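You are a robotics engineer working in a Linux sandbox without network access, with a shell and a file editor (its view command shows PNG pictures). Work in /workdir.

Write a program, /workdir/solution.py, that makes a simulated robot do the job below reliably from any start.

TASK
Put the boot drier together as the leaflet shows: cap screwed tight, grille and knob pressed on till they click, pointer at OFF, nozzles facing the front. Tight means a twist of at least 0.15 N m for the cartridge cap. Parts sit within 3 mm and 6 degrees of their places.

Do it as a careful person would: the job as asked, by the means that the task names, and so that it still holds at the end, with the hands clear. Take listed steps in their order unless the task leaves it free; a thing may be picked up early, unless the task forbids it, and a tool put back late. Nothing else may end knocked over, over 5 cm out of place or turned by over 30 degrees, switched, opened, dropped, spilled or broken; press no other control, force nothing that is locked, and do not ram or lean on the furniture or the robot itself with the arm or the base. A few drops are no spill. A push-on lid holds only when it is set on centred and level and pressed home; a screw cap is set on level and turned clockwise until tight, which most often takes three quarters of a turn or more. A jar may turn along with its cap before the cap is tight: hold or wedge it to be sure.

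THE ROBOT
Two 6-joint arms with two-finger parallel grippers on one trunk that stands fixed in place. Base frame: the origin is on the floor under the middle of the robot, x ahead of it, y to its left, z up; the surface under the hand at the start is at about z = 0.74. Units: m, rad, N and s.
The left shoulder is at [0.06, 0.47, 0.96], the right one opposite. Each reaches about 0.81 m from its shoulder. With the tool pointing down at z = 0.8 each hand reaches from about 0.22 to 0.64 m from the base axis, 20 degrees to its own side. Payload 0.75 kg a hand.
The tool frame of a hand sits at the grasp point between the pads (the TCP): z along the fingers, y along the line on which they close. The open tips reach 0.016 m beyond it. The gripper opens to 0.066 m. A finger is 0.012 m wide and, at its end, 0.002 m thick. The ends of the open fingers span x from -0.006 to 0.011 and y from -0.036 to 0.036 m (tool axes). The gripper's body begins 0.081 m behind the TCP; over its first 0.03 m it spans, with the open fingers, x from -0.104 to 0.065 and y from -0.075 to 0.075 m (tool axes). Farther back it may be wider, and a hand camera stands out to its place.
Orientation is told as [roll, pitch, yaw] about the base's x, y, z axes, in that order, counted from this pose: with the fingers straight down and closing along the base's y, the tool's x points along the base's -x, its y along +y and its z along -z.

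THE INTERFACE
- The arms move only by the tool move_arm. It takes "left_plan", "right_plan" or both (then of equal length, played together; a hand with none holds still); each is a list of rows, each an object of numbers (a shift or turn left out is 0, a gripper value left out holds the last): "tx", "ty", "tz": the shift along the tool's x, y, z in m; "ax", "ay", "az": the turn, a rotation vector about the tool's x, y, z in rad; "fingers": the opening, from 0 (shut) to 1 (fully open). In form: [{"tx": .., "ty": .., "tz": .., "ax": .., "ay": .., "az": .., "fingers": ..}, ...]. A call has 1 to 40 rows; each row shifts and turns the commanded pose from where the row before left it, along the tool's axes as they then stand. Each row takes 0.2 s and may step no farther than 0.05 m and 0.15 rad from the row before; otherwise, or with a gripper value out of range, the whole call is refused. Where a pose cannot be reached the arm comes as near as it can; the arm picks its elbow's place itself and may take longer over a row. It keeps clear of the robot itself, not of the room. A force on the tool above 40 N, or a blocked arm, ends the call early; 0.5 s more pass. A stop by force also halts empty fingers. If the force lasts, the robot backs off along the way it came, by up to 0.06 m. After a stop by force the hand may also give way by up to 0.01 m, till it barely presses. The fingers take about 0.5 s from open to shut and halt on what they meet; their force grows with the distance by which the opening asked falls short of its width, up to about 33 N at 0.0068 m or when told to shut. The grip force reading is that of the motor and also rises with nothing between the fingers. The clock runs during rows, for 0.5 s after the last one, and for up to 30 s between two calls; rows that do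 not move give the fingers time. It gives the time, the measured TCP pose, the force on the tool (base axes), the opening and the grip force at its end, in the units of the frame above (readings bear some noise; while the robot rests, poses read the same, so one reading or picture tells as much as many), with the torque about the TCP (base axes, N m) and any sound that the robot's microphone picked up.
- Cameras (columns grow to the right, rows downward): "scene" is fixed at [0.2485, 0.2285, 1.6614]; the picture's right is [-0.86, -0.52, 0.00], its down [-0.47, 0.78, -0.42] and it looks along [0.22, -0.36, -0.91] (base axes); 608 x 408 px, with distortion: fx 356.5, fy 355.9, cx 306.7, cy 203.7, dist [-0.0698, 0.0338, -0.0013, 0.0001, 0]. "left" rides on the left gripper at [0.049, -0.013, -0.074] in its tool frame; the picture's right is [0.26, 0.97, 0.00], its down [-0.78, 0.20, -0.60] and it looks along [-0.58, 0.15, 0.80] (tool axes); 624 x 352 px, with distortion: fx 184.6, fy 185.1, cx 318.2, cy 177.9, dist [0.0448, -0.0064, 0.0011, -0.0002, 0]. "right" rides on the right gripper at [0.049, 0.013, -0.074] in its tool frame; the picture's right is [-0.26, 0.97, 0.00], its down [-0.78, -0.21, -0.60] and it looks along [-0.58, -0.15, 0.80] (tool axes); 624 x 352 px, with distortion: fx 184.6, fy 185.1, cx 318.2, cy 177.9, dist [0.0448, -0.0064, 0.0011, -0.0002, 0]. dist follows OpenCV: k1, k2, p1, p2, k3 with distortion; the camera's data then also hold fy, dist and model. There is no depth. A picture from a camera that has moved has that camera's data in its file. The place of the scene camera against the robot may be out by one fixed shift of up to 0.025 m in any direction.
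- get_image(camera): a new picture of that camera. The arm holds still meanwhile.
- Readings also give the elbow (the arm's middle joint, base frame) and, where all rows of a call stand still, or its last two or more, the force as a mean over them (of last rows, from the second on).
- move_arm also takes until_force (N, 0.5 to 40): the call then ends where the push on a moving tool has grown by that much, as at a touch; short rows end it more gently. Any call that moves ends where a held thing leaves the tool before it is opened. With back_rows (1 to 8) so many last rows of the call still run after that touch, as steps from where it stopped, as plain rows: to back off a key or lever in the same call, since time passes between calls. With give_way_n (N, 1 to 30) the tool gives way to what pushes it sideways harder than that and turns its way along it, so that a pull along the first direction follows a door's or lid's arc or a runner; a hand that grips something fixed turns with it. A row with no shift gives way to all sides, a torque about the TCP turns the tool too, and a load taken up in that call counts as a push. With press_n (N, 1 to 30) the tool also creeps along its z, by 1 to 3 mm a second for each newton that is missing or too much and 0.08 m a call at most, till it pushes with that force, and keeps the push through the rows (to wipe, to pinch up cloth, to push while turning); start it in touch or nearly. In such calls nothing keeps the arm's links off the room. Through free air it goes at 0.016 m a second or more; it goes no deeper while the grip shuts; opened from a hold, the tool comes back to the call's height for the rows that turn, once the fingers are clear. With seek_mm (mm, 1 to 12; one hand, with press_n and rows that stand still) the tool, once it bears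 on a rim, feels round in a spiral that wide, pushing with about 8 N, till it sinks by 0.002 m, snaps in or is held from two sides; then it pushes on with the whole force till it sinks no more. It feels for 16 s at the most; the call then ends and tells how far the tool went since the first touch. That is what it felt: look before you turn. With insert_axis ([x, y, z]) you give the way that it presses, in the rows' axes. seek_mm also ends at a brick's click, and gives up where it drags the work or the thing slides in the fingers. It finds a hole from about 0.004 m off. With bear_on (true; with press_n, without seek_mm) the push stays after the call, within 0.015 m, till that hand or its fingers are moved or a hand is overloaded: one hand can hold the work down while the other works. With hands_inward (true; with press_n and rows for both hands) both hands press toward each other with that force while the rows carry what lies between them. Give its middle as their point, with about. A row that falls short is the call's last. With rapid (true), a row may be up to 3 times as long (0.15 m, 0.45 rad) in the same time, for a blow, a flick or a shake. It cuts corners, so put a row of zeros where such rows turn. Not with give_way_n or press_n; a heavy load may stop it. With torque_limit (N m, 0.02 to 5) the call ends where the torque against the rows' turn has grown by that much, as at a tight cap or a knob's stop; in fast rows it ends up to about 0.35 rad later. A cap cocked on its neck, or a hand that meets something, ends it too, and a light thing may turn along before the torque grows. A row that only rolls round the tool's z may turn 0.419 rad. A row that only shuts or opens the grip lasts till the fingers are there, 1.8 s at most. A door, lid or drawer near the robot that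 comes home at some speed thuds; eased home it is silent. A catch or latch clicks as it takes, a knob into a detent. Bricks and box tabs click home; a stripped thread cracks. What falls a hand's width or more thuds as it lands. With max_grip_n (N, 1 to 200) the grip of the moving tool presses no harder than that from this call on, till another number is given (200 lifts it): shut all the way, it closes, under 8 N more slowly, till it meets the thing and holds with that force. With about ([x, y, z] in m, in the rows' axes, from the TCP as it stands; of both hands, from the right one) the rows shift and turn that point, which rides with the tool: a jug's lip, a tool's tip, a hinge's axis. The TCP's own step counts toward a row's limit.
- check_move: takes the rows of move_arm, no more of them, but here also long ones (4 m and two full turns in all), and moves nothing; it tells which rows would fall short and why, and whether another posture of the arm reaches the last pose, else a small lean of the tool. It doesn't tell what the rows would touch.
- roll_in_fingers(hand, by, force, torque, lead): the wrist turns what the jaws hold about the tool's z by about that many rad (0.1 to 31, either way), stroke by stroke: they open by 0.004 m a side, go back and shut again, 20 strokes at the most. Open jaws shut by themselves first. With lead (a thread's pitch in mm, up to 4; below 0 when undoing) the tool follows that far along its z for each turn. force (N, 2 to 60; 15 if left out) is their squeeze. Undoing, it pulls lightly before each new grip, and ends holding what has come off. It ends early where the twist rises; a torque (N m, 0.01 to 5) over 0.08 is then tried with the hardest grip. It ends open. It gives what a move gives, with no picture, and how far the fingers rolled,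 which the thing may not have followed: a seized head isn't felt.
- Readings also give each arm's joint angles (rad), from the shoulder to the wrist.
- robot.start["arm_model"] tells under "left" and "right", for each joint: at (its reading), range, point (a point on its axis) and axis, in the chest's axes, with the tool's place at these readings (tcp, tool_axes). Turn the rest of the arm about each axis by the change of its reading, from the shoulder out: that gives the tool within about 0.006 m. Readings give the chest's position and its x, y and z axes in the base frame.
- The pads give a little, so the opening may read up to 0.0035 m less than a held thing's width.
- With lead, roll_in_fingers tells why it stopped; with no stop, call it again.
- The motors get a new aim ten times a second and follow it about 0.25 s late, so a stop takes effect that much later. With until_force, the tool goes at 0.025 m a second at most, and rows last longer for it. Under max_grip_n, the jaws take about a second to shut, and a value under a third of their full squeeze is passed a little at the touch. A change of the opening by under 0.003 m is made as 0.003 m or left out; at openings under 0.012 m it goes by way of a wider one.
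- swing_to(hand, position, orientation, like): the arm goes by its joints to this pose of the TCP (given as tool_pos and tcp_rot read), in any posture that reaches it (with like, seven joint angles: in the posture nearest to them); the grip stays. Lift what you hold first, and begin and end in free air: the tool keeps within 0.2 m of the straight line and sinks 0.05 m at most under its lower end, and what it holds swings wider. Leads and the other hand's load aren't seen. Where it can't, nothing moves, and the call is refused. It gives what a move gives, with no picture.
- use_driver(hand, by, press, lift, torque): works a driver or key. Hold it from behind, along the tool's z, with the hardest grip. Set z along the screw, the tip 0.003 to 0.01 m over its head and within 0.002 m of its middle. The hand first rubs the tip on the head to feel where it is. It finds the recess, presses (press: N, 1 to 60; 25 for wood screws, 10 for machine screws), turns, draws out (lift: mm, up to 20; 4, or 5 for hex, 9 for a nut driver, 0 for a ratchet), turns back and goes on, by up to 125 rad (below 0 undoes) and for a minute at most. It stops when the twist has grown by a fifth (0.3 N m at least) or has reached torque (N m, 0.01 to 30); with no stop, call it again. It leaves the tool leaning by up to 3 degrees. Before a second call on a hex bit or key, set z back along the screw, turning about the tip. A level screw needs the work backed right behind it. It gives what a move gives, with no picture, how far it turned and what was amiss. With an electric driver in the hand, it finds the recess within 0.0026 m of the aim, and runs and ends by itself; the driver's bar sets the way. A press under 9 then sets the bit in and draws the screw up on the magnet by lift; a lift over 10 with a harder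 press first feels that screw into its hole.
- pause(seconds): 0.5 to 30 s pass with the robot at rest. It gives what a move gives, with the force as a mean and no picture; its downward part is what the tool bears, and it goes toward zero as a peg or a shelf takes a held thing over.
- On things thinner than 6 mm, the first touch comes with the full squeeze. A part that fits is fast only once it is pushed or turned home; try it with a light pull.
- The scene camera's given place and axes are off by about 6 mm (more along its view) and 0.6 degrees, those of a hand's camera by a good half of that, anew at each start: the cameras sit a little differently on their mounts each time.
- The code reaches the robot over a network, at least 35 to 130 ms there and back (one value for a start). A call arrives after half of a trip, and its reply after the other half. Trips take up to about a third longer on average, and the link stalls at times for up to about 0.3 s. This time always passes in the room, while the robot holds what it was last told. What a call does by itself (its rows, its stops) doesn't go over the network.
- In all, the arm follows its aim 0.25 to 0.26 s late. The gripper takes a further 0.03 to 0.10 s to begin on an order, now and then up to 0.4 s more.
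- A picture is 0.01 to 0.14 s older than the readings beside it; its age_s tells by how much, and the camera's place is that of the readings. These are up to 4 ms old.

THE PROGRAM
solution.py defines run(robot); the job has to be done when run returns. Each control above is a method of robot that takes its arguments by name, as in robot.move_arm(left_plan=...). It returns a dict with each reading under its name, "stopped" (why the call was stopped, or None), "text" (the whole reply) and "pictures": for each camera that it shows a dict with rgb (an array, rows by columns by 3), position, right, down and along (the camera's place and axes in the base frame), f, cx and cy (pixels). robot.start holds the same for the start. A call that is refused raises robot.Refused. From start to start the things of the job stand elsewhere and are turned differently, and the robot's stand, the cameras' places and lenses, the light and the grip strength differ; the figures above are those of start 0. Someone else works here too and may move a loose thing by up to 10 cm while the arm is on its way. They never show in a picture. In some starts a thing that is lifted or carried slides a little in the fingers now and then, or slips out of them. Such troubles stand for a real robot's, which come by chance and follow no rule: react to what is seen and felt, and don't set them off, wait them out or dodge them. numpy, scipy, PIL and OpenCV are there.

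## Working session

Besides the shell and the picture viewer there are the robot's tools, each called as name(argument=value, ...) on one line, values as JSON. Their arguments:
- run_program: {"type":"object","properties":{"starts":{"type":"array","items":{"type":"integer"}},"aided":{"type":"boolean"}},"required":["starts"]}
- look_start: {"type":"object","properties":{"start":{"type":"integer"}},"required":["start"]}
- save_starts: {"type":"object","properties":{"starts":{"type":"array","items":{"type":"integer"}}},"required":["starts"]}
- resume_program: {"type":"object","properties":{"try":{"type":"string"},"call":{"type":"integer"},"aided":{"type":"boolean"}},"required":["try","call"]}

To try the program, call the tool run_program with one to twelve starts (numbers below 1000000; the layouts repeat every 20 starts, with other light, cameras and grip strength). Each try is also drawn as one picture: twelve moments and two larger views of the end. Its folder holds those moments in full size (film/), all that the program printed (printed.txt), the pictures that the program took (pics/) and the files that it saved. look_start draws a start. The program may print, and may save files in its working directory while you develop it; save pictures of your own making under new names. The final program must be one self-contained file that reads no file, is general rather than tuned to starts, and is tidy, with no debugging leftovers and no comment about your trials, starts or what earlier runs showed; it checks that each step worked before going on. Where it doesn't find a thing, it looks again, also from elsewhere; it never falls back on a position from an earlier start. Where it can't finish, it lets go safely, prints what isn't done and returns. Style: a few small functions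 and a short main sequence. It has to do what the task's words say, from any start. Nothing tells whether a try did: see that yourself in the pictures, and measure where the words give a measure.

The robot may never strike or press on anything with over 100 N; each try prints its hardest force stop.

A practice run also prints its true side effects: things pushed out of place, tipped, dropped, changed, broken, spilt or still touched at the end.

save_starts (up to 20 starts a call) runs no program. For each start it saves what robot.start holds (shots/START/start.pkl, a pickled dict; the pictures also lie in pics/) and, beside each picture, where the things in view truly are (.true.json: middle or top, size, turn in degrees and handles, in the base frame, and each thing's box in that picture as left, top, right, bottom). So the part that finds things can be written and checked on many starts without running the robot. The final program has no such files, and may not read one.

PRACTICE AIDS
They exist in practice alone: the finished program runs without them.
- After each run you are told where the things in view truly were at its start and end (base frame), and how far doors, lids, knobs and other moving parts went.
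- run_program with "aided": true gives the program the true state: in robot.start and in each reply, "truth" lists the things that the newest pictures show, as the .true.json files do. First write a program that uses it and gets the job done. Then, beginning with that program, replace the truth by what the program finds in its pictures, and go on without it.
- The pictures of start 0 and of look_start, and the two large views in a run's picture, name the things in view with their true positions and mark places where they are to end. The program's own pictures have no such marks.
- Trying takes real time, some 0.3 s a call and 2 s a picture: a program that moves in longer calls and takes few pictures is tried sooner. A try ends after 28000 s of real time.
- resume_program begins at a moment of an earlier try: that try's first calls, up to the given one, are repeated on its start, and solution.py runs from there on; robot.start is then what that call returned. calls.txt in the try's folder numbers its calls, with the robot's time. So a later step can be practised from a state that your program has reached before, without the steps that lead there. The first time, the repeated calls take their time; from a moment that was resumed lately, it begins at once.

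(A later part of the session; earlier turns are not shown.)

```bash
cd /workdir; cat src/f_parts.py; cat src/g_plan.py
```

```text
# ---------------------------------------------------------------- the parts and their places (mm)

ROUND = 24  # turns at which a round part is tried


def lying(shape, R):
    """The pose in which a shape, turned by R, lies on the bench with its middle over the origin."""
    points = shape.triangles.reshape(-1, 3) @ R.T
    return pose(-np.r_[(points.min(0) + points.max(0))[:2] / 2, points[:, 2].min()], R)


def rest_of(part):
    """The way the part stands or lies now, as a pose at the origin."""
    return np.eye(4) if upright(part.pose) else lying(part.shape, part.pose[:3, :3])


def upright(T):
    return T[2, 2] > 0.9


class Part:
    """A part: its looks, its place on the drier, how it can be held, and where it is now.

    place is x, y and the height of its foot; it meets its neighbour depth above that. It looks
    the same at so many turns. A grip is: the direction in which the jaws close (degrees from the
    part's y), the width there, the fingertips' place (to the side, ahead, up), and its cost.
    falls are the ways it can tip over: about which axis, and by how many degrees.
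    """

    def __init__(self, name, shape, colour, size, place, depth, turns, grips, falls, fastening=None):
        self.name, self.shape, self.colour, self.turns, self.grips = name, shape, colour, turns, grips
        self.size, self.place, self.depth = np.array(size) * MM, pose(np.array(place) * MM), depth * MM
        self.rests = [np.eye(4)] + [lying(shape, rot(axis, angle * DEG)) for axis, angle in falls]
        self.fastening, self.pose, self.lost_at = fastening, None, None
        self.fitted, self.amiss, self.failed = False, False, []  # amiss: fast on the drier, but not right
        steps = [np.linspace(-s / 2, s / 2, int(s / 0.02) + 2) for s in self.size]
        self.corners = lattice(*steps) + UP * self.size[2] / 2

    def yaws(self, rest):
        """The turns, some 6 mm apart at its ends, at which the part looks different when it rests so."""
        reach = max(np.abs(apply(rest, self.corners)[:, :2]).max(), 28 * MM)
        return np.arange(0, 2 * np.pi / (self.turns if abs(rest[2, 2]) > 0.9 else 1), 6 * MM / reach)

    def lose(self):
        self.pose, self.lost_at, self.fitted = None, self.pose[:3, 3], False


def across(angle, width, height, aside=0, cost=0):
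    """Grips whose fingertips are up to aside from the part's middle."""
    return [(angle, width, (x, 0, height), cost) for x in np.unique(np.linspace(-aside, aside, 5))]


def all_round(width, *place):
    return [(angle, width, place, 0) for angle in range(0, 180, 360 // ROUND)]


def parts_in_order():
    duct_grips = across(0, 27.5, 140) + across(90, 41.6, 140)
    for height, cost in ((110, 0), (75, 2), (40, 3)):
        duct_grips += across(0, 36, height, cost=cost) + across(90, 50, height, cost=cost)
    nozzle_grips = (across(90, 49.5, 12) + across(90, 46.5, 36, cost=1.5) + across(90, 44.5, 51, cost=2.5)
                    + across(0, 35, 19, cost=3))
    flat_falls, duct_falls = [(1, 90), (0, 180)], list(itertools.product((0, 1), range(45, 136, 15)))
    return [
        Part("filter", FILTER, GREY, (56, 42, 20), (0, 40.1, 50), 10, 2,
             across(0, 42, 14, 12) + across(90, 56, 14, 10, cost=1), flat_falls),
        Part("grille", GRILLE, GREY, (65, 51, 15), (0, 40.1, 60.3), 7, 2, across(0, 51, 8, 15), flat_falls, "click"),
        Part("cartridge", CARTRIDGE, GREEN, (25, 25, 50), (*NECK, 30), 40, ROUND,
             all_round(25, 0, 0, 44) + across(90, 25, 30), [(0, 90), (0, 180)]),
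        Part("cap", CAP, GREEN, (42, 42, 27), (*NECK, 60.5), 9.5, ROUND, all_round(42, -2, 0, 17),
             [(0, 90), (0, 180)], "screw"),
        Part("drip catcher", CATCHER, GREY, (100, 50, 18), (0, -40, 53.5), 6.5, 2, across(0, 50, 13, 25), flat_falls),
        Part("knob", KNOB, ORANGE, (32, 32, 20), (*SHAFT, 61), 9, 1, all_round(31.5, 0, 0, 10),
             [(0, -97), (0, 180)], "click"),
        *[Part("air duct", DUCT, GREY, (50, 36, 159), (x, 40.1, 34), 26, 2, duct_grips, duct_falls) for x in (-80, 80)],
        Part("brace", BRACE, GREY, (214, 40, 14), (0, 40.1, 159), 34, 2,
             across(0, 21.5, 7, 30) + [(90, 5, (0, end, 7), 2) for end in (104.4, -104.4)], []),
        *[Part("shoe nozzle", NOZZLE, ORANGE, (50, 44, 69), (x, 40.1, 172), 21, 1, nozzle_grips,
               [(0, 84), (0, -95), (1, 95), (1, -95)]) for x in (-80, 80)]]


def block(T, size, foot=(0, 0, 0)):
    """A box of that size, standing on the point foot of the frame T."""
    return inv(T @ pose(np.add(foot, UP * size[2] / 2))), np.divide(size, 2)


def boxes(*blocks):
    return tuple(map(np.array, zip(*blocks)))


class Scene:
    """Where everything is believed to be."""

    def __init__(self):
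        self.drier, self.leaflet, self.stand = np.eye(4), flat(0, 0.13), flat(0, -0.2)
        self.parts, self.front, self.sides = parts_in_order(), np.inf, (-0.33, 0.35)

    def mark_area(self):
        """Trusts the bench to reach as far as the foremost thing, and to be free a little beside the outermost."""
        feet = np.concatenate([apply(part.pose, part.corners) for part in self.others()] + [[[0, -0.08, 0]]])
        self.front = min(self.front, apply(inv(self.stand), feet)[:, 1].min())
        self.sides = min(self.sides[0], feet[:, 0].min() - 25 * MM), max(self.sides[1], feet[:, 0].max() + 25 * MM)

    def behind_front(self, points):
        return apply(inv(self.stand), points)[:, 1] - self.front

    def others(self, *without):
        return [part for part in self.parts if part.pose is not None and part not in without]

    def loose(self, *without):
        return [part for part in self.others(*without) if not (part.fitted or part.amiss)]

    def blocks(self, *without):
        """Boxes to keep clear of. Beside the work area, unknown things are allowed for."""
        here, leaning, (left, right) = np.eye(4), pose(R=rot(0, -20 * DEG)), self.sides
        found = [block(here, (3, 3, 1), (0, 0, -1)), block(self.stand, (3, 1, 0.07), (0, -0.5, 0)),
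                 block(here, (2, 3, 0.03), (left - 1, 0, 0)), block(here, (2, 3, 0.13), (left - 1.07, 0, 0)),
                 block(here, (2, 3, 0.025), (right + 1, 0, 0)), block(here, (3, 1, 0.5), (0, 0.86, 0)),
                 block(flat(0.72, 0.25) @ leaning, (1, 0.1, 0.305), (0, 0.05, 0)),
                 block(self.leaflet @ leaning, (0.42, 0.1, 0.305), (0, 0.05, 0)),
                 block(self.drier, (0.27, 0.16, TOP)),
                 block(self.drier, (0.028, 0.028, 0.07), np.r_[NECK, 0] * MM),
                 block(self.drier, (0.006, 0.006, 0.07), np.r_[SHAFT, 0] * MM)]
        found += [block(part.pose, part.size) for part in self.others(*without)]
        for part in self.parts:
            if part.lost_at is not None:
                found.append(block(flat(*part.lost_at[:2]), part.size + [0.22, 0.22, min(part.lost_at[2], TOP)]))
        return boxes(*found)

    def assembly(self):
        """The shape of the drier with all that is on it so far."""
        return Shape(BASE.piece(np.eye(4)), *[part.shape.piece(part.place) for part in self.parts if part.fitted])

    def elbow_room(self, places, *without):
        """How far each place on the bench is from the drier, the leaflet and the other parts."""
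        found = [block(self.drier, (0.27, 0.16, 1)), block(self.leaflet, (0.42, 0.3, 1), (0, 0.15, 0)),
                 block(self.stand, (3, 1, 1), (0, -0.5, 0))]
        found += [block(part.pose, part.size) for part in self.others(*without)]
        return np.min([norm(np.maximum(np.abs(apply(frame, places)) - half, 0)) for frame, half in found], 0)

    def screens(self, *without, fitted=True):
        """Triangles that may hide things from a camera; with or without the drier and what is on it."""
        return np.concatenate([apply(self.drier, DECK) if fitted else NO_TRIANGLES] + [
            apply(part.pose, part.shape.triangles) for part in self.others(*without) if fitted or not part.fitted])

    def move_drier(self, T):
        self.drier = T
        for part in self.parts:
            part.pose = T @ part.place if part.fitted else part.pose


DECK = Shape(skin([oblong(268, 158, 0, 12), oblong(268, 158, 59, 12)], [RIDGE] * 2)).triangles

# ---------------------------------------------------------------- planning

TIP = np.array([2.0, 0, 13]) * MM  # where the fingers pinch, in the tool frame
LEANS = np.array([0, 8, -8, 15, -15, 22, -22, 28, -28, 35, -35, 42, 50]) * DEG  # positive: the camera's side is low
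REACH = 0.582  # of the wrist from the shoulder, on the way
STANDOFF = 70 * MM
STROKE = 180 * DEG  # of the wrist, in screwing
STAND = np.array([0.187, 0.842])  # x and z within which the robot keeps its hands off its own stand
NO_POINTS = np.zeros((0, 3))


def cloud(*cuts, layers=12):
    """Points on a solid that is given by its cuts (z, x0, x1, y0, y1), in layers so many mm apart."""
    points = []
    for a, b in zip(cuts, cuts[1:]):
        for z, x0, x1, y0, y1 in np.linspace(a, b, int(abs(b[0] - a[0]) / layers) + 2):
            layer = lattice(*(np.linspace(u, v, int((v - u) / 12) + 2) for u, v in ((x0, x1), (y0, y1))), [z])
            points.append(layer[np.isin(layer[:, 0], (x0, x1)) | np.isin(layer[:, 1], (y0, y1)) | (z == cuts[0][0])])
    return np.concatenate(points) * MM


FINGER = np.concatenate([cloud((16.7, -2.5, 7, 0, 3), (-28, -19, 22, 4.5, 21), layers=4),
                         cloud((-28, -19, 22, 4.5, 21), (-42, -24, 27, 5.5, 25), (-53, -27, 27, 7, 26),
                               (-77, -20, 17, 7, 28))])
BODY = np.concatenate([
    cloud((-77, -26, 13, -75, 75), (-106, -26, 13, -75, 75)),
    cloud((-94, -92, -80, -22, 22), (-118, -104, -26, -22, 22), (-140, -80, -60, -22, 22)),
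    cloud((-71, 48, 58, -24, 24), (-84, 14, 66, -24, 24), (-96, 14, 58, -24, 24)),
    cloud((-115, -28, 22, -20, 20), (-150, -32, 32, -32, 32), (-215, -36, 36, -36, 36))])


def gaps(points, blocks):
    """Each point's distance to the nearest of the boxes."""
    frames, halves = blocks
    middle = points.mean(0)
    near = norm(np.maximum(np.abs(frames[:, :3] @ np.r_[middle, 1]) - halves, 0)) < norm(points - middle).max() + 0.04
    beyond = np.abs(frames[near, :3, :3] @ points.T + frames[near, :3, 3:]) - halves[near, :, None]
    distance = np.sqrt((np.maximum(beyond, 0) ** 2).sum(1)) + np.minimum(beyond.max(1), 0)
    return distance.min(0, initial=0.04)


def room(arm, q, blocks, opening, load=NO_POINTS):
    """How far the hand with its forearm, and the fingers with their load, are from the boxes."""
    T, finger = arm.tool(q), FINGER + [0, opening / 2, 0]
    fingers = np.concatenate([finger, finger * [1, -1, 1]])
    forearm = np.linspace(apply(T, -UP * HAND), apply(arm.mount, elbow_at(q)), 10)
    stand = (apply(arm.shoulder @ forward(q), np.concatenate([fingers, BODY]))[:, ::2] - STAND).max(1).min()
    return (min(gaps(apply(T, BODY), blocks).min(), gaps(forearm, (blocks[0], blocks[1] + 0.035)).min()),
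            min(gaps(apply(T, np.concatenate([fingers, load])), blocks).min(), stand))


def strain(q):
    """How awkward a posture is."""
    if q[2] < 0.6 or q[4] < 0.35 or abs(q[3]) > 1.4 or (q < LIMITS[0] + 0.08).any() or (q > LIMITS[1] - 0.08).any():
        return np.inf
    return 0.6 * max(0.0, (0.95 - q[2]) / 0.35) ** 2 + max(0.0, 0.8 - q[4]) + 0.3 * max(0.0, abs(q[5]) - 2)


def on_drier(T):
    return upright(T) and T[2, 3] > TOP / 4


def backed(T, distance=STANDOFF):
    return T @ pose(-UP * distance)


def lifted(q, rise):
    """The posture with the hand higher, drawn in as far as the arm's reach needs."""
    T = forward(q)
    wrist = T[:3, 3] - HAND * T[:3, 2]
    z = min(wrist[2] + rise, 0.45)
    reach = np.clip(norm(wrist) - 0.1 * rise, REACH, REACH + 0.01)
    share = min(1.0, np.sqrt(reach ** 2 - z ** 2) / norm(wrist[:2]))
    return inverse(pose(np.r_[wrist[:2] * share, z] - wrist) @ T)


def route(arm, start, end, blocks, opening, load=NO_POINTS):
    """A path between two postures that keeps clear of the boxes, or None."""
    def corners(q):
        return apply(arm.tool(q), np.array([[0, 0, 0.015], [-0.1, 0, -0.1], [0.06, 0, -0.08]]))

    def clear(qa, qb):
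        for q in between(qa, qb, 15 * MM, 0.1):
            needed = np.min([gap + 0.1 * norm(corners(q) - at).max() for gap, at in ends], 0).clip(None, 20 * MM)
            if q[4] < 0.2 or (room(arm, q, blocks, opening, load) < needed).any():
                return False
        return True

    def vias(q):
        found = [(0, q)]
        for rise in (0.03, 0.06, 0.1, 0.15, 0.2, 0.25, 0.3):
            if clear(q, lifted(q, rise)):
                found.append((rise, lifted(q, rise)))
        return found

    ends = [(np.minimum(gap, 0.5 * gap) - 3 * MM, corners(q)) for q in (start, end)
            for gap in [np.array(room(arm, q, blocks, opening, load))]]
    if clear(start, end):
        return [end]
    pairs = sorted(itertools.product(vias(start), vias(end)), key=lambda pair: pair[0][0] + pair[1][0])
    for (_, up), (_, down) in pairs:
        if clear(up, down):
            return [up, down, end]
    for (_, up), (_, down) in pairs[::-1][:8]:
        middle = (up + down) / 2 * [1, 0, 0, 0, 0, 1] + [0, -0.4, 1.6, 0, 1.9, 0]
        if clear(up, middle) and clear(middle, down):
            return [up, middle, down, end]


class Grip:
    """A way to hold a part that rests so and is to rest so after: the tool's pose in its frame, and the opening."""

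    def __init__(self, angle, width, place, cost, lean, spare, rest=np.eye(4), after=np.eye(4)):
        aside, ahead, height = place
        self.width, self.lean, self.open = width, lean, min(width + spare, WIDE)
        self.pinch = flat(0, 0, angle * DEG) @ pose((aside, ahead, height + 4 * MM * np.sin(abs(lean)) * rest[2, 2]))
        self.pose = self.pinch @ pose(R=rot(1, -lean) @ DOWN) @ pose(-TIP)
        self.tilts = np.arccos(np.clip(-(rest @ self.pose)[2, 2], -1, 1)), abs(abs(lean) - np.arccos(after[2, 2]))
        lever = np.cross((rest @ self.pinch)[:3, 3], (rest @ self.pinch)[:3, 1])[2]
        self.cost = cost + np.square(self.tilts) @ [2.3, 1] + (lever / 0.03) ** 2 + 1.5 * (spare < 10 * MM)
        self.desc = 'angle %d w %.0f h %.0f aside %.0f ahead %.0f lean %.0f open %.0f' % (angle, width / MM, height / MM, aside / MM, ahead / MM, lean / DEG, self.open / MM)  #D


def level(T):
    """Whether a tool at T comes from above, with its jaws level."""
    return abs(T[2, 1]) < 0.2 and T[2, 2] < -0.4


def grips_for(part, rest, after):
    """All ways to hold the part that rests so and is to rest so after, the plainest first."""
    itself, leans = boxes(block(np.eye(4), part.size)), LEANS if upright(rest) else span(150 * DEG, 10 * DEG)
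    grips = [Grip(angle + flip, width * MM, np.multiply(place, MM), cost, lean, spare * MM, rest, after)
             for angle, width, place, cost in part.grips for flip in (0, 180) for lean in leans for spare in (16, 8)]
    return sorted((grip for grip in grips if level(rest @ grip.pose) and max(grip.tilts) < 62 * DEG
                   and gaps(apply(grip.pose, BODY), itself).min() > 6 * MM), key=lambda grip: grip.cost)


class Carry:
    """One move of a part: which arm, how it holds it, and the part's pose at the end."""

    def __init__(self, cost=np.inf, part=None, arm=None, grip=None, goal=None):
        self.cost, self.part, self.arm, self.grip, self.goal = cost, part, arm, grip, goal


class Planner:
    """Finds ways to move one part among the others; after is how it is to rest in the end."""

    def __init__(self, arms, scene, part, *ignored, after=np.eye(4)):
        self.arms, self.scene, self.part, self.after = arms, scene, part, after
        self.blocks, self.grips, self.known = scene.blocks(part, *ignored), grips_for(part, rest_of(part), after), {}

    def rate(self, arm, T, opening, rise, taking=False):
        """How awkward it is to leave the part with the tool at T, or to take it, which needs more room."""
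        key = arm.hand, opening, rise, taking, np.rint(T * 1e5).astype(int).tobytes()
            poses = [backed(T, gap) for gap in np.linspace(0, STANDOFF, 5)] + [raised(T, rise)]
            postures = [arm.joints(P) for P in poses]
            cost, tight = max(map(strain, postures)), 0
            for q in postures:
                if cost < np.inf:
                    body, fingers = np.array(room(arm, q, self.blocks, opening)) / MM
                    cost = cost if body > 5 and fingers > (-3 if taking else -1) else np.inf
                    tight = max(tight, 1 - body / 30, 2 - body / 10, taking * max(0.7 - fingers / 8, 1 - fingers / 3))
            self.known[key] = cost + 2 * tight ** 2

    def taking(self, arm, grip, start):
        T = start @ grip.pose
        failures = sum(hand == arm.hand and norm(untwist(inv(tried) @ T) * [5, 5, 5, 1, 1, 1]) < 0.12
                       for hand, tried in self.part.failed)
        return self.rate(arm, T, grip.open, 20 * MM, taking=True) + 2 * failures

    def leaving(self, arm, grip, goal):
        """The cost of the best of the turns at which the part looks the same, and its pose."""
        screwing = self.part.fastening == "screw" and on_drier(goal)
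        if screwing and grip.lean:
            return np.inf, goal
        turns = ROUND if self.part.shape is KNOB and not upright(goal) else self.part.turns
        rated, opening, rise = [(np.inf, goal)], grip.width + 8 * MM, self.part.depth + 25 * MM
        for T in (goal @ flat(0, 0, 2 * np.pi * k / turns) for k in range(turns)):
            if level(T @ grip.pose):
                rated.append((max(self.rate(arm, T @ flat(0, 0, turn) @ grip.pose, opening, rise)
                                  for turn in span(STROKE / 2 * screwing, STROKE / 4)), T))
        return min(rated, key=lambda pair: pair[0])

    def pressing(self):
        """The arm and the grip with which shut fingertips get over the part's middle most upright."""
        grips = [Grip(angle, 0, (0, 0, self.part.size[2] + 8 * MM), 0, lean, 0)
                 for angle in range(0, 360, 15) for lean in LEANS]
        return min(itertools.product(self.arms, grips), key=lambda pair: 3 * pair[1].cost + self.rate(
            pair[0], self.part.pose @ pair[1].pose, WIDE, 30 * MM))

    def passable(self, arm, grip, start, goal):
        ends = (raised(start, 20 * MM), raised(goal, self.part.depth + 25 * MM))
        return route(arm, *(arm.joints(T @ grip.pose) for T in ends), self.blocks,
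                     grip.width, apply(inv(grip.pose), self.part.corners))

    def direct(self, start, goal, most=np.inf, choices=None):
        """The best single carry from start to goal that costs less than most."""
        best = Carry(most)
        for grip, arm in choices or itertools.product(self.grips, self.arms):
            cost = grip.cost + (self.taking(arm, grip, start) if grip.cost < best.cost else 0)
            if cost < best.cost:
                more, T = self.leaving(arm, grip, goal)
                if cost + more < best.cost and self.passable(arm, grip, start, T):
                    best = Carry(cost + more, self.part, arm, grip, T)
        return best if best.arm else Carry()

    def free_spots(self, shun=()):
        """Free places of the bench, the roomiest first, away from the points to shun."""
        points = lattice(span(0.28, 0.02), span(0.2, 0.02), [0.0])
        free = np.minimum(self.scene.elbow_room(points, self.part), -apply(inv(self.scene.leaflet), points)[:, 1])
        free[self.scene.behind_front(points) < 15 * MM] = 0
        for point in shun:
            free[norm(points[:, :2] - point) < 0.16] = 0
        for _ in range(12):
            spot = points[free.argmax()]
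            free[norm(points - spot) < 0.05] = 0
            yield pose(spot)

    def free_poses(self, shun=()):
        """Poses in which the part fits on the free places."""
        yaws = np.arange(0, 360 / (self.part.turns if upright(self.after) else 1), 22.5) * DEG
        for spot, yaw in itertools.product(self.free_spots(shun), yaws):
            T = spot @ flat(0, 0, yaw) @ self.after
            corners = apply(raised(T, 20 * MM), self.part.corners)
            if gaps(corners, self.blocks).min() > 12 * MM and self.scene.behind_front(corners).min() > -10 * MM:
                yield T

    def best_few(self, rate):
        """The cheapest pairs of a grip and an arm by that rating, with their costs; some for each arm."""
        few = []
        for arm in self.arms:
            rated = sorted(((grip.cost + rate(arm, grip), grip, arm) for grip in self.grips), key=lambda r: r[0])
            few += [r for r in rated[:16] if r[0] < np.inf]
        return sorted(few, key=lambda r: r[0])

    def ends(self, goal):
        """The best ways to take the part where it is, and to leave it at the goal."""
        return (self.best_few(lambda arm, grip: self.taking(arm, grip, self.part.pose)),
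                self.best_few(lambda arm, grip: self.leaving(arm, grip, goal)[0]))

    def aside(self, shun=()):
        """The best carry to a free place away from the points to shun."""
        firsts = [(grip, arm) for _, grip, arm in self.best_few(lambda arm, grip: self.taking(arm, grip, self.part.pose))]
        return cheapest(self.direct(self.part.pose, T, np.inf, firsts) for T in self.free_poses(shun) if firsts)

    def stopover(self, goal, most=np.inf):
        """The first of two carries to the goal by way of a free place, if both cost less than most."""
        start, best = self.part.pose, Carry(most)
        firsts, seconds = ([(grip, arm) for _, grip, arm in few] for few in self.ends(goal))
        for T in self.free_poses() if firsts and seconds else []:
            second = self.direct(T, goal, best.cost, seconds)
            first = self.direct(start, T, best.cost - second.cost, firsts) if second.arm else Carry()
            if first.arm:
                best = Carry(first.cost + second.cost, self.part, first.arm, first.grip, first.goal)
        return best if best.arm else Carry()


def cheapest(carries):
    return min(carries, key=lambda carry: carry.cost, default=Carry())


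def making_room(arms, scene, part, place):
    """The best move for one of the loose parts that keep the hand from this part or from its place."""
    def cost_without(others):
        pairs = itertools.product(*Planner(arms, scene, part, *others).ends(place))
        return min((a[0] + b[0] + 3 * (a[2] is not b[2]) for a, b in pairs), default=99)

    ends = np.array([part.pose[:2, 3], place[:2, 3]])
    near = [other for other in scene.loose(part) if norm(ends - other.pose[:2, 3]).min() < 0.15]
    least = cost_without(near)
    for other in list(near):
        if cost_without(set(near) - {other}) < least + 1:
            near.remove(other)
    return cheapest(Planner(arms, scene, other).aside(ends) for other in near)


def righting(arms, scene, part):
    """The best move for a fallen part: onto its foot, else onto its side, else a neighbour out of the way."""
    sides = [rest for rest in part.rests if abs(rest[2, 2]) < 0.15 and part.pose[2, 2] < -0.2]
    middle = apply(part.pose, UP * part.size[2] / 2)[:2]
    near = [other for other in scene.loose(part) if upright(other.pose) and norm(other.pose[:2, 3] - middle) < 0.15]
    carries = itertools.chain((Planner(arms, scene, part, after=rest).aside() for rest in [np.eye(4)] + sides),
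                              (Planner(arms, scene, other).aside([middle]) for other in near))
    return next((carry for carry in carries if carry.arm), Carry())


def next_carry(arms, scene, parts):
    """The best next move for one of these like parts: to its place, to a better start, or making room."""
    for part in parts:
        if not upright(part.pose):
            return righting(arms, scene, part)
    places = [scene.drier @ part.place for part in parts]
    options = list(itertools.product([Planner(arms, scene, part) for part in parts], places))
    best = cheapest(planner.direct(planner.part.pose, goal) for planner, goal in options)
    for planner, goal in options:
        if best.cost > 2.5:
            best = cheapest([best, planner.stopover(goal, best.cost - 0.5)])
    for part, place in zip(parts, places):
        if best.cost > 5:
            best = cheapest([best, making_room(arms, scene, part, place)])
    return best
```

```bash
cd /workdir; cat src/h_find.py; cat src/b_shapes.py
```

```text
# ---------------------------------------------------------------- finding the drier

LOOSE = [20 * MM] * 3 + [0.1] * 3


def facing(x, y, yaw, lean, height=0.24):
    """A tool pose at that height from which the point x, y of the bench is in good view.

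    At yaw 0 the camera looks to the back; angles are in degrees.
    """
    R = rot(2, (90 + yaw) * DEG) @ rot(1, -lean * DEG) @ DOWN
    return pose(np.array([x, y, 0]) + R[:, 2] * height / R[2, 2], R)


def search_drier(view, around, reach, turn):
    """The drier's best fit within so much of a pose; None if it is not in view."""
    guesses = [around @ flat(0, 0, yaw) for yaw in span(turn, 4 * DEG)]
    shifts = lattice(span(reach, 5 * MM), span(reach, 5 * MM), span(15 * MM, 15 * MM))
    likely = likely_poses([view], BASE, guesses, shifts, keep=6, blur=2.5, cull=reach < 0.06)
    fit = best_fit(view, BASE, likely, LOOSE, reaches=(8, 6, 4, 3, 2, 2))
    return fit if fit.score > 0.5 and fit.count > 120 else None


def first_sight(arm):
    """Looks for the drier ahead of the robot, and moves the arm's frame onto it."""
    for x, y, turn in ((0.42, 0, 12), (0.34, 0, 12), (0.5, 0, 24), (0.42, 0.12, 44), (0.42, -0.12, 44)):
        ahead = flat(x, y, -90 * DEG)
        arm.follow([arm.joints(ahead @ facing(-0.13 * arm.side, -0.01, -10 * arm.side, 5, 0.33))])
        picture = arm.picture()
        fit = search_drier(arm.view(picture), ahead, 0.13, turn * DEG)
        if fit:
            camera = inv(fit.pose) @ arm.view(picture).camera
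            arm.mount = inv(flat(*fit.pose[:2, 3], yaw_of(fit.pose))) @ arm.mount
            return picture, (arm.q, camera, fit.weight)
    raise Trouble("the drier's base is not to be seen")


def tour(arm):
    """Calibrates the arm on the drier while it takes pictures of its side of the bench."""
    picture, sighting = first_sight(arm)
    shots, sightings = [(picture, arm.q)], [sighting]
    arm.calibrate(sightings)
    for x, y, yaw, lean in ((0.1, -0.1, 0, -5), (0.2, -0.05, 40, 0), (0.2, 0.03, 90, 5), (0.03, 0.13, 55, 18),
                            (0.18, 0.14, 0, 8), (0.15, 0.02, -60, -10)):
        T = facing(-x * arm.side, y, -yaw * arm.side, lean)
        q = lifted(arm.joints(T), 0)
        arm.follow([q])
        shots.append((arm.picture(), arm.q))
        view = arm.view(*shots[-1])
        fit = search_drier(view, np.eye(4), 0.04, 4 * DEG)
        if fit:
            sightings.append((arm.q, inv(fit.pose) @ view.camera, fit.weight))
            arm.calibrate(sightings)
    sightings = []
    for picture, q in shots:
        view = arm.view(picture, q)
        fit = Fit(view, BASE, np.eye(4), LOOSE, reaches=(5, 3, 2, 2))
        if fit.score > 0.6 and fit.count > 120:
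            sightings.append((q, inv(fit.pose) @ view.camera, fit.weight))
    arm.calibrate(sightings)
    bench = lattice(span(0.3, 0.01), span(0.15, 0.01), [0])
    views = [arm.view(*shot) for shot in shots]
    arm.wood = np.median(np.concatenate([view.lookup(view.hue(), bench[view.sees(bench, DECK)]) for view in views]), 0)
    return [arm.view(*shot) for shot in shots]


# ---------------------------------------------------------------- finding the parts

CELL = 4 * MM
LAYER = 10 * MM
AREA = span(0.4, CELL), np.arange(-0.24, 0.3, CELL)


def surest(finds):
    return max(finds, key=lambda find: find[0], default=(0, None))


def best_views(views, shape, T, screens, count):
    """The views that show most of the shape at T."""
    points = apply(T, shape.a[::max(1, len(shape.a) // 40)])
    worth = [view.sees(points, screens).mean() / norm(points.mean(0) - view.camera[:3, 3]) for view in views]
    return [views[k] for k in np.argsort(worth)[::-1][:count] if worth[k] > 0]


def agreement(views, shape, T, slack, screens, pivot=np.eye(4), reaches=(3, 2, 2)):
    """How well the shape at T fits the views, from 0 to 1, and its pose by all of them."""
    fits = [Fit(view, shape, T, slack, screens, reaches, pivot) for view in views]
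    worth = np.array([fit.score * fit.count for fit in fits])
    step = worth @ [untwist(inv(T) @ fit.pose) for fit in fits] / (worth.sum() + 1e-9) if fits else np.zeros(6)
    return worth.sum() / (sum(fit.count for fit in fits) + 8), T @ twist(step)


def find_leaflet(views, scene):
    """The leaflet's pose; without a good fit, it is taken to stand right behind the drier."""
    screens, middle = scene.screens(), flat(0, 0.19)
    views = best_views(views, LEAFLET, middle, screens, 6)
    likely = likely_poses(views, LEAFLET, [middle @ flat(0, 0, yaw) for yaw in span(9 * DEG, 3 * DEG)],
                          lattice(span(0.2, 8 * MM), span(0.08, 6 * MM), [0]), screens, blur=3, cull=False)
    score, T = surest(agreement(views, LEAFLET, T, [6 * MM, 6 * MM, MM, 0.003, 0.003, 0.03], screens) for T in likely)
    LOG('leaflet %.2f' % score, T[:2, 3] * 1000)  #D
    return T if score > 0.36 else flat(0, 0.13)


def colour_space(views, scene):
    """For every cell above the bench, how grey, green and orange it looks from all sides."""
    cells = lattice(*AREA, np.arange(17) * LAYER).astype(np.float32)
    total, count = 0, 0.3
    for view in views:
        behind = view.shows(apply(inv(view.camera), apply(scene.drier, DECK)))
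        vivid = view.colour_maps().max(2, initial=0, where=[False, True, True])
        weight = view.clear() * np.maximum(1 - behind, vivid)
        image = np.dstack([view.colour_maps() * weight[..., None], weight])
        seen = in_batches(lambda some: view.lookup(image, some), cells, 20000)
        total, count = total + seen[:, :3], count + seen[:, 3:]
    return (total / count).reshape(len(AREA[0]), len(AREA[1]), -1, 3)


def coloured_like(space, part, rest):
    """For every place on the bench: how well the part, resting so, matches the colours, and at which turn."""
    body, ways = apply(rest, part.shape.samples(48)), circle(1, 0, n=16)
    half = np.abs(body).max(0) + 12 * MM
    rim = np.clip(ways * half * 1.25, -half, half)
    points, weights = np.r_[body, rim], np.r_[np.full(len(body), 0.6 / len(body)), np.full(len(rim), -0.4 / len(rim))]
    padded = np.pad(space[..., part.colour], [(40, 40), (40, 40), (0, 0)])
    yaws, (nx, ny) = part.yaws(rest), space.shape[:2]
    merit = np.zeros((len(yaws), nx, ny), np.float32)
    for layer, yaw in zip(merit, yaws):
        for (i, j, k), weight in zip(np.rint(points @ rot(2, yaw).T / [CELL, CELL, LAYER]).astype(int), weights):
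            layer += weight * padded[40 + i:40 + i + nx, 40 + j:40 + j + ny, np.clip(k, 0, space.shape[2] - 1)]
    return merit.max(0).ravel(), yaws[merit.argmax(0)].ravel()


def match(views, part, T, rest, screens):
    """How well the part, resting so near T, fits the views, and its pose; one that has fallen may be aslant."""
    for _ in range(2 * (on_drier(T) or not upright(T))):
        _, T = agreement(views, part.shape, T, [4 * MM] * 3 + [0.1] * 3, screens, inv(rest), (6, 4, 3, 2))
    return agreement(views, part.shape, T, [2 * MM, 2 * MM, MM, 0.005, 0.005, 0.1], screens, inv(rest))


def find_on_bench(views, space, scene, part, rest):
    """How sure it is that the part rests so on a free piece of the bench, and its likeliest pose there."""
    places, screens = lattice(*AREA, [0]), scene.screens(part)
    merit, yaws = coloured_like(space, part, rest)
    merit[scene.elbow_room(places, part) < part.size.min() / 2 - 4 * MM] = -1
    long = np.abs(apply(rest, part.corners)[:, :2]).max() > 0.07
    turns = lattice(span(6 * DEG, 2 * DEG), [0, np.pi]).sum(1) if long else part.yaws(rest)
    best = 0, None
    for _ in range(8):
        k = merit.argmax()
        if 0.4 + merit[k] > max(0.5, best[0] + 0.35):
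            guesses = [flat(*places[k, :2], yaws[k] + turn) @ rest for turn in turns]
            near = best_views(views, part.shape, guesses[0], screens, 4)
            for T in likely_poses(near, part.shape, guesses, lattice(*[span(12 * MM, 2 * MM)] * 2, [0]), screens, keep=2):
                score, T = match(near, part, T, rest, screens)
                best = surest([best, (score * min(1, 0.4 + merit[k]) * (1 if abs(T[0, 3]) < 0.34 else 0.7), T)])
        merit[norm(places - places[k]) < 25 * MM] = -1
    return best


def shows_colour(views, part, T, screens):
    """Whether a fair share of the part's colour shows where it would be at T."""
    points = apply(T, part.shape.samples(60))
    seen = [view.lookup(view.colour_maps()[..., part.colour], points[view.sees(points, screens)]) for view in views]
    return sum((likeness + 0.3).sum() for likeness in seen) > 0


def find_among(views, scene, part, guesses, shifts, rest=np.eye(4)):
    """How sure it is that the part is at one of the guesses, shifted in one of these ways, and its pose."""
    if not len(shifts):
        return 0, None
    screens = scene.screens(part)
    near = best_views(views, part.shape, pose(shifts.mean(0)) @ guesses[0], screens, 4)
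    likely = likely_poses(near, part.shape, guesses, shifts, keep=8, blur=2, cull=False)
    return surest(match(near, part, T, rest, screens) for T in likely if shows_colour(near, part, T, screens))


def find_fallen(views, space, scene, part):
    """Finds of a lost part as it may have fallen: into its place, or any way up on the deck or the bench."""
    home, spots = scene.drier @ part.place, lattice(*[span(0.17, 5 * MM)] * 2, [0]) + part.lost_at * [1, 1, 0]
    spots = spots[norm((spots - part.lost_at)[:, :2]) < 0.17]
    spots[(np.abs(apply(inv(scene.drier), spots)[:, :2]) < (0.135, 0.08)).all(1), 2] = TOP
    spots = spots[gaps(spots + UP * 10 * MM, boxes(*[block(other.pose, other.size) for other in scene.others()])) > 0]
    sunk = lattice(*[span(6 * MM, 2 * MM)] * 2, np.arange(0, part.depth + 3 * MM, 2 * MM))
    finds = [find_among(views, scene, part, [home], sunk)] if norm((home[:3, 3] - part.lost_at)[:2]) < 0.1 else []
    for rest in part.rests:
        guesses = [flat(0, 0, yaw) @ rest for yaw in part.yaws(rest)[::1 + (part.shape is DUCT)]]
        score, T = surest([find_among(views, scene, part, guesses, spots, rest),
                           find_on_bench(views, space, scene, part, rest)])
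        finds.append((score * (1.05 if rest[2, 2] < -0.9 else 0.9), T))  # upside down, it has the same outline
    return finds


def find_missing(views, scene):
    """Looks in the views for all parts whose place is not known. The fewer the views, the surer it must be."""
    space, needed = colour_space(views, scene), max(0.47, 0.7 - 0.03 * len(views))
    for part in sorted(scene.parts, key=lambda part: -part.size.prod()):
        if part.pose is None:
            finds = [find_on_bench(views, space, scene, part, np.eye(4))]
            if part.lost_at is not None:
                finds += find_fallen(views, space, scene, part)
            score, T = surest(finds)
            LOG('  find', part.name, '%.2f' % score, T is not None and np.r_[apply(T, UP * part.size[2] / 2) * 1000, T[:3, 2] * 100].round(), (np.array([f[0] for f in finds]) * 100).astype(int), pic=T is not None and part.lost_at is not None and (views[-1], part, T, 'find'))  #D
            if score > needed:
                part.pose, part.lost_at = T, None

# ---------------------------------------------------------------- shapes (drawn in mm)

NEVER, OUTLINE, RIDGE, VALLEY = range(4)  # when an edge shows in a picture
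TOP = 60 * MM  # height of the drier's deck


def oblong(w, d, z, r=0, at=(0, 0)):
    """Ring of points round a rectangle with corners of radius r."""
    points = []
    for k, (sx, sy) in enumerate([(1, 1), (-1, 1), (-1, -1), (1, -1)]):
        for a in (k + np.linspace(0, 1, 4 if r else 1)) * np.pi / 2:
            points.append((at[0] + sx * (w / 2 - r) + r * np.cos(a),
                           at[1] + sy * (d / 2 - r) + r * np.sin(a), z))
    return np.array(points)


def circle(r, z, at=(0, 0), n=24):
    a = np.arange(n) * 2 * np.pi / n
    return np.c_[at[0] + r * np.cos(a), at[1] + r * np.sin(a), np.full(n, z)]


def slanted(w, r, back, front):
    """Oblong ring whose back and front sides lie at the given (y, z)."""
    along = np.subtract(back, front)
    ring = oblong(w, norm(along), 0, r)
    return np.c_[ring[:, 0], np.add(back, front) / 2 + ring[:, 1:2] * along / norm(along)]


def skin(rings, kinds, closed=True):
    """Edges and triangles of the surface through the rings; kinds tells how each ring shows."""
    here = np.array(rings, float) * MM
    nxt = np.roll(here, -1, 1)
    face = np.cross(nxt[1:] - here[:-1], here[1:] - nxt[:-1])
    face /= norm(face)[..., None] + 1e-15
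    m, n = here.shape[:2]
    edges, triangles = [], []
    for i, j in itertools.product(range(m), range(n)):
        edges.append((here[i, j], nxt[i, j], face[max(i - 1, 0), j], face[min(i, m - 2), j], kinds[i]))
        if i < m - 1:
            a, b = face[i, j - 1], face[i, j]
            kind = OUTLINE if a @ b > 0.6 else VALLEY if a @ (nxt[i, j] - here[i, j]) > 0 else RIDGE
            edges.append((here[i, j], here[i + 1, j], a, b, kind))
            triangles += [(here[i, j], nxt[i, j], nxt[i + 1, j]), (here[i, j], nxt[i + 1, j], here[i + 1, j])]
    if closed:
        triangles += [(r[0], r[j], r[j + 1]) for r in (here[0], here[-1]) for j in range(1, n - 1)]
    return edges, triangles


def mark(points, closed=True):
    """A line that shows on a surface."""
    p = np.array(points, float) * MM
    return [(p[j], p[(j + 1) % len(p)], UP, UP, RIDGE) for j in range(len(p) - (not closed))], []


class Shape:
    def __init__(self, *pieces):
        edges = [e for piece in pieces for e in piece[0] if e[4] != NEVER]
        self.a, self.b, self.face_a, self.face_b, self.kind = map(np.array, zip(*edges))
        self.triangles = np.array([t for piece in pieces for t in piece[1]]).reshape(-1, 3, 3)

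    def piece(self, T):
        """The shape at T, as a piece of a larger one."""
        turn = T[:3, :3].T
        edges = zip(apply(T, self.a), apply(T, self.b), self.face_a @ turn, self.face_b @ turn, self.kind)
        return list(edges), list(apply(T, self.triangles))

    def samples(self, count):
        """Points spread evenly over the surface."""
        a, b, c = self.triangles.transpose(1, 0, 2)
        area, steps = np.cumsum(norm(np.cross(b - a, c - a))), np.arange(count)
        k = np.searchsorted(area, (steps + 0.5) / count * area[-1])
        u, v = np.sqrt((steps * 0.618 + 0.3) % 1)[:, None], ((steps * 0.414 + 0.2) % 1)[:, None]
        return (1 - u) * a[k] + u * (v * b[k] + (1 - v) * c[k])


def pit(w, d, depth, at, floor=VALLEY):
    return skin([oblong(w, d, 60, at=at), oblong(w, d, 60 - depth, at=at)], [RIDGE, floor], False)


def brace_ring(x):
    inner, outer = (44, 29.9), (53.7, 39.6)
    return skin([oblong(*outer, 0, 4, (x, 0)), oblong(*outer, 13.5, 4, (x, 0)),
                 oblong(*inner, 13.5, 0.1, (x, 0)), oblong(*inner, 0, 0.1, (x, 0))], [RIDGE] * 4, False)


def finger_marks(opening):
    """The fingers' sharp edges, in the tool frame."""
    def on(side, x, z, thick=0.0):
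        return x, side * (opening / MM / 2 + 0.24 + 0.0963 * (16 - z) + thick), z
    lines = [[(-26.05, -50), (-2.5, 16.65), (7.01, 16.65)], [(-17.85, -55), (1.23, -1.29), (9.0, -40)],
             [(7.01, 16.65, 3.08), (16.83, -30, 17.33)]]
    return Shape(*[mark([on(s, *p) for p in line], False) for s in (1, -1) for line in lines])


def finger_hulls(opening):
    """Triangles round both fingers with a little margin, in the tool frame."""
    cuts = [(18, -3.7, 8, -0.8, 4), (-30, -20, 18, 3.7, 23), (-42, -24, 29, 4.8, 33), (-68, -29, 35, 7, 40)]
    half = opening / MM / 2
    return Shape(*[skin([oblong(x1 - x0, y1 - y0, z, at=((x0 + x1) / 2, s * (half + (y0 + y1) / 2)))
                         for z, x0, x1, y0, y1 in cuts], [RIDGE] * 4) for s in (1, -1)]).triangles


NECK, SHAFT = (-97, -40), (97.2, -44)
BASE = Shape(
    skin([oblong(270, 160, 5, 12), oblong(270, 160, 60, 12)], [NEVER, RIDGE], False),
    pit(51.3, 37.2, 26, (80, 40.1), NEVER), pit(51.3, 37.2, 26, (-80, 40.1), NEVER),
    pit(57.2, 43.2, 9.5, (0, 40.1)), pit(101.8, 51.8, 6.2, (0, -40)),
    skin([circle(16, 60, NECK), circle(16, 69.8, NECK), circle(13, 69.8, NECK)], [NEVER, RIDGE, RIDGE], False),
    skin([circle(2.9, 60, SHAFT, 12), circle(2.9, 70, SHAFT, 12)], [NEVER, RIDGE]))
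FILTER = Shape(skin([oblong(55.8, 42, 0), oblong(55.8, 42, 16.3)], [RIDGE, RIDGE]),
               skin([oblong(50.6, 35.8, 16.3), oblong(50.6, 35.8, 19.9)], [NEVER, RIDGE]))
GRILLE = Shape(skin([oblong(65.2, 51.1, 0, 3.2), oblong(65.2, 51.1, 15, 3.2)], [RIDGE, RIDGE]),
               mark(oblong(57.5, 43.5, 0)), *[mark(oblong(3.3, 33.9, 15, at=(7.02 * k, 0))) for k in range(-3, 4)])
CARTRIDGE = Shape(skin([circle(12.45, 0), circle(12.45, 49.6)], [RIDGE, RIDGE]), mark(circle(12.45, 8)))
CAP = Shape(skin([circle(20.9, 0), circle(20.9, 26.9)], [RIDGE, RIDGE]), mark(circle(17, 0)))
CATCHER = Shape(skin([oblong(100, 49.8, 0, 3.4), oblong(100, 49.8, 17.3, 3.4), oblong(94.9, 44.7, 17.3, 2),
                      oblong(94.9, 44.7, 3, 2)], [RIDGE, RIDGE, RIDGE, VALLEY]))
KNOB = Shape(skin([circle(r, z, n=36) for r, z in ((16.85, 0), (16.85, 3.3), (14.7, 3.8), (15, 19.2))],
                  [RIDGE, OUTLINE, NEVER, RIDGE]), mark([(3.9, -0.3, 21), (0, 14.8, 21), (-3.9, -0.3, 21)]),
             skin([oblong(2.2, 1.6, z, at=(0, 15.5)) for z in (3.5, 19.6)], [NEVER, RIDGE]), mark(circle(3.1, 0, n=12)))
DUCT = Shape(skin([oblong(49.9, 35.8, 0, 3.2), oblong(49.9, 35.8, 125.2, 3.2)], [RIDGE, RIDGE]),
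             skin([oblong(41.6, 27.5, 125.2), oblong(41.6, 27.5, 159.2), oblong(36.6, 22.7, 159.2)],
                  [VALLEY, RIDGE, RIDGE]), mark(oblong(36.6, 22.7, 0)))
BRACE = Shape(brace_ring(80), brace_ring(-80), skin([oblong(110, 21.5, 0), oblong(110, 21.5, 13.5)], [RIDGE, RIDGE]))
NOZZLE = Shape(skin([oblong(49.5, 34.8, 0, 2), oblong(49.5, 34.8, 22, 2)], [RIDGE, NEVER]),
               skin([slanted(49.5, 7, (17.4, 22), (-17.4, 22)), slanted(47.1, 7, (16.2, 36), (-17.3, 28)),
                     slanted(45.3, 7, (10.5, 50), (-17, 34)), slanted(43.8, 7, (1, 61.2), (-18.5, 40)),
                     slanted(42.1, 7, (-15.2, 69.3), (-22.6, 47.1))], [NEVER] + [OUTLINE] * 3 + [RIDGE]),
               mark(slanted(37.7, 5.5, (-15.6, 66.8), (-22.1, 49.7))))
SLOPE = np.array([[1, 0, 0], [0, np.sin(20 * DEG), np.cos(20 * DEG)]])  # the leaflet leans back
LEAFLET = Shape(mark([(-211, 0), (211, 0), (211, 304), (-211, 304)] @ SLOPE),
                *[mark([(x, 8), (x, 276)] @ SLOPE, False) for x in (-100.5, 0, 100.5)],
                *[mark([(-201, s), (201, s)] @ SLOPE, False) for s in (101, 190, 276)])
```

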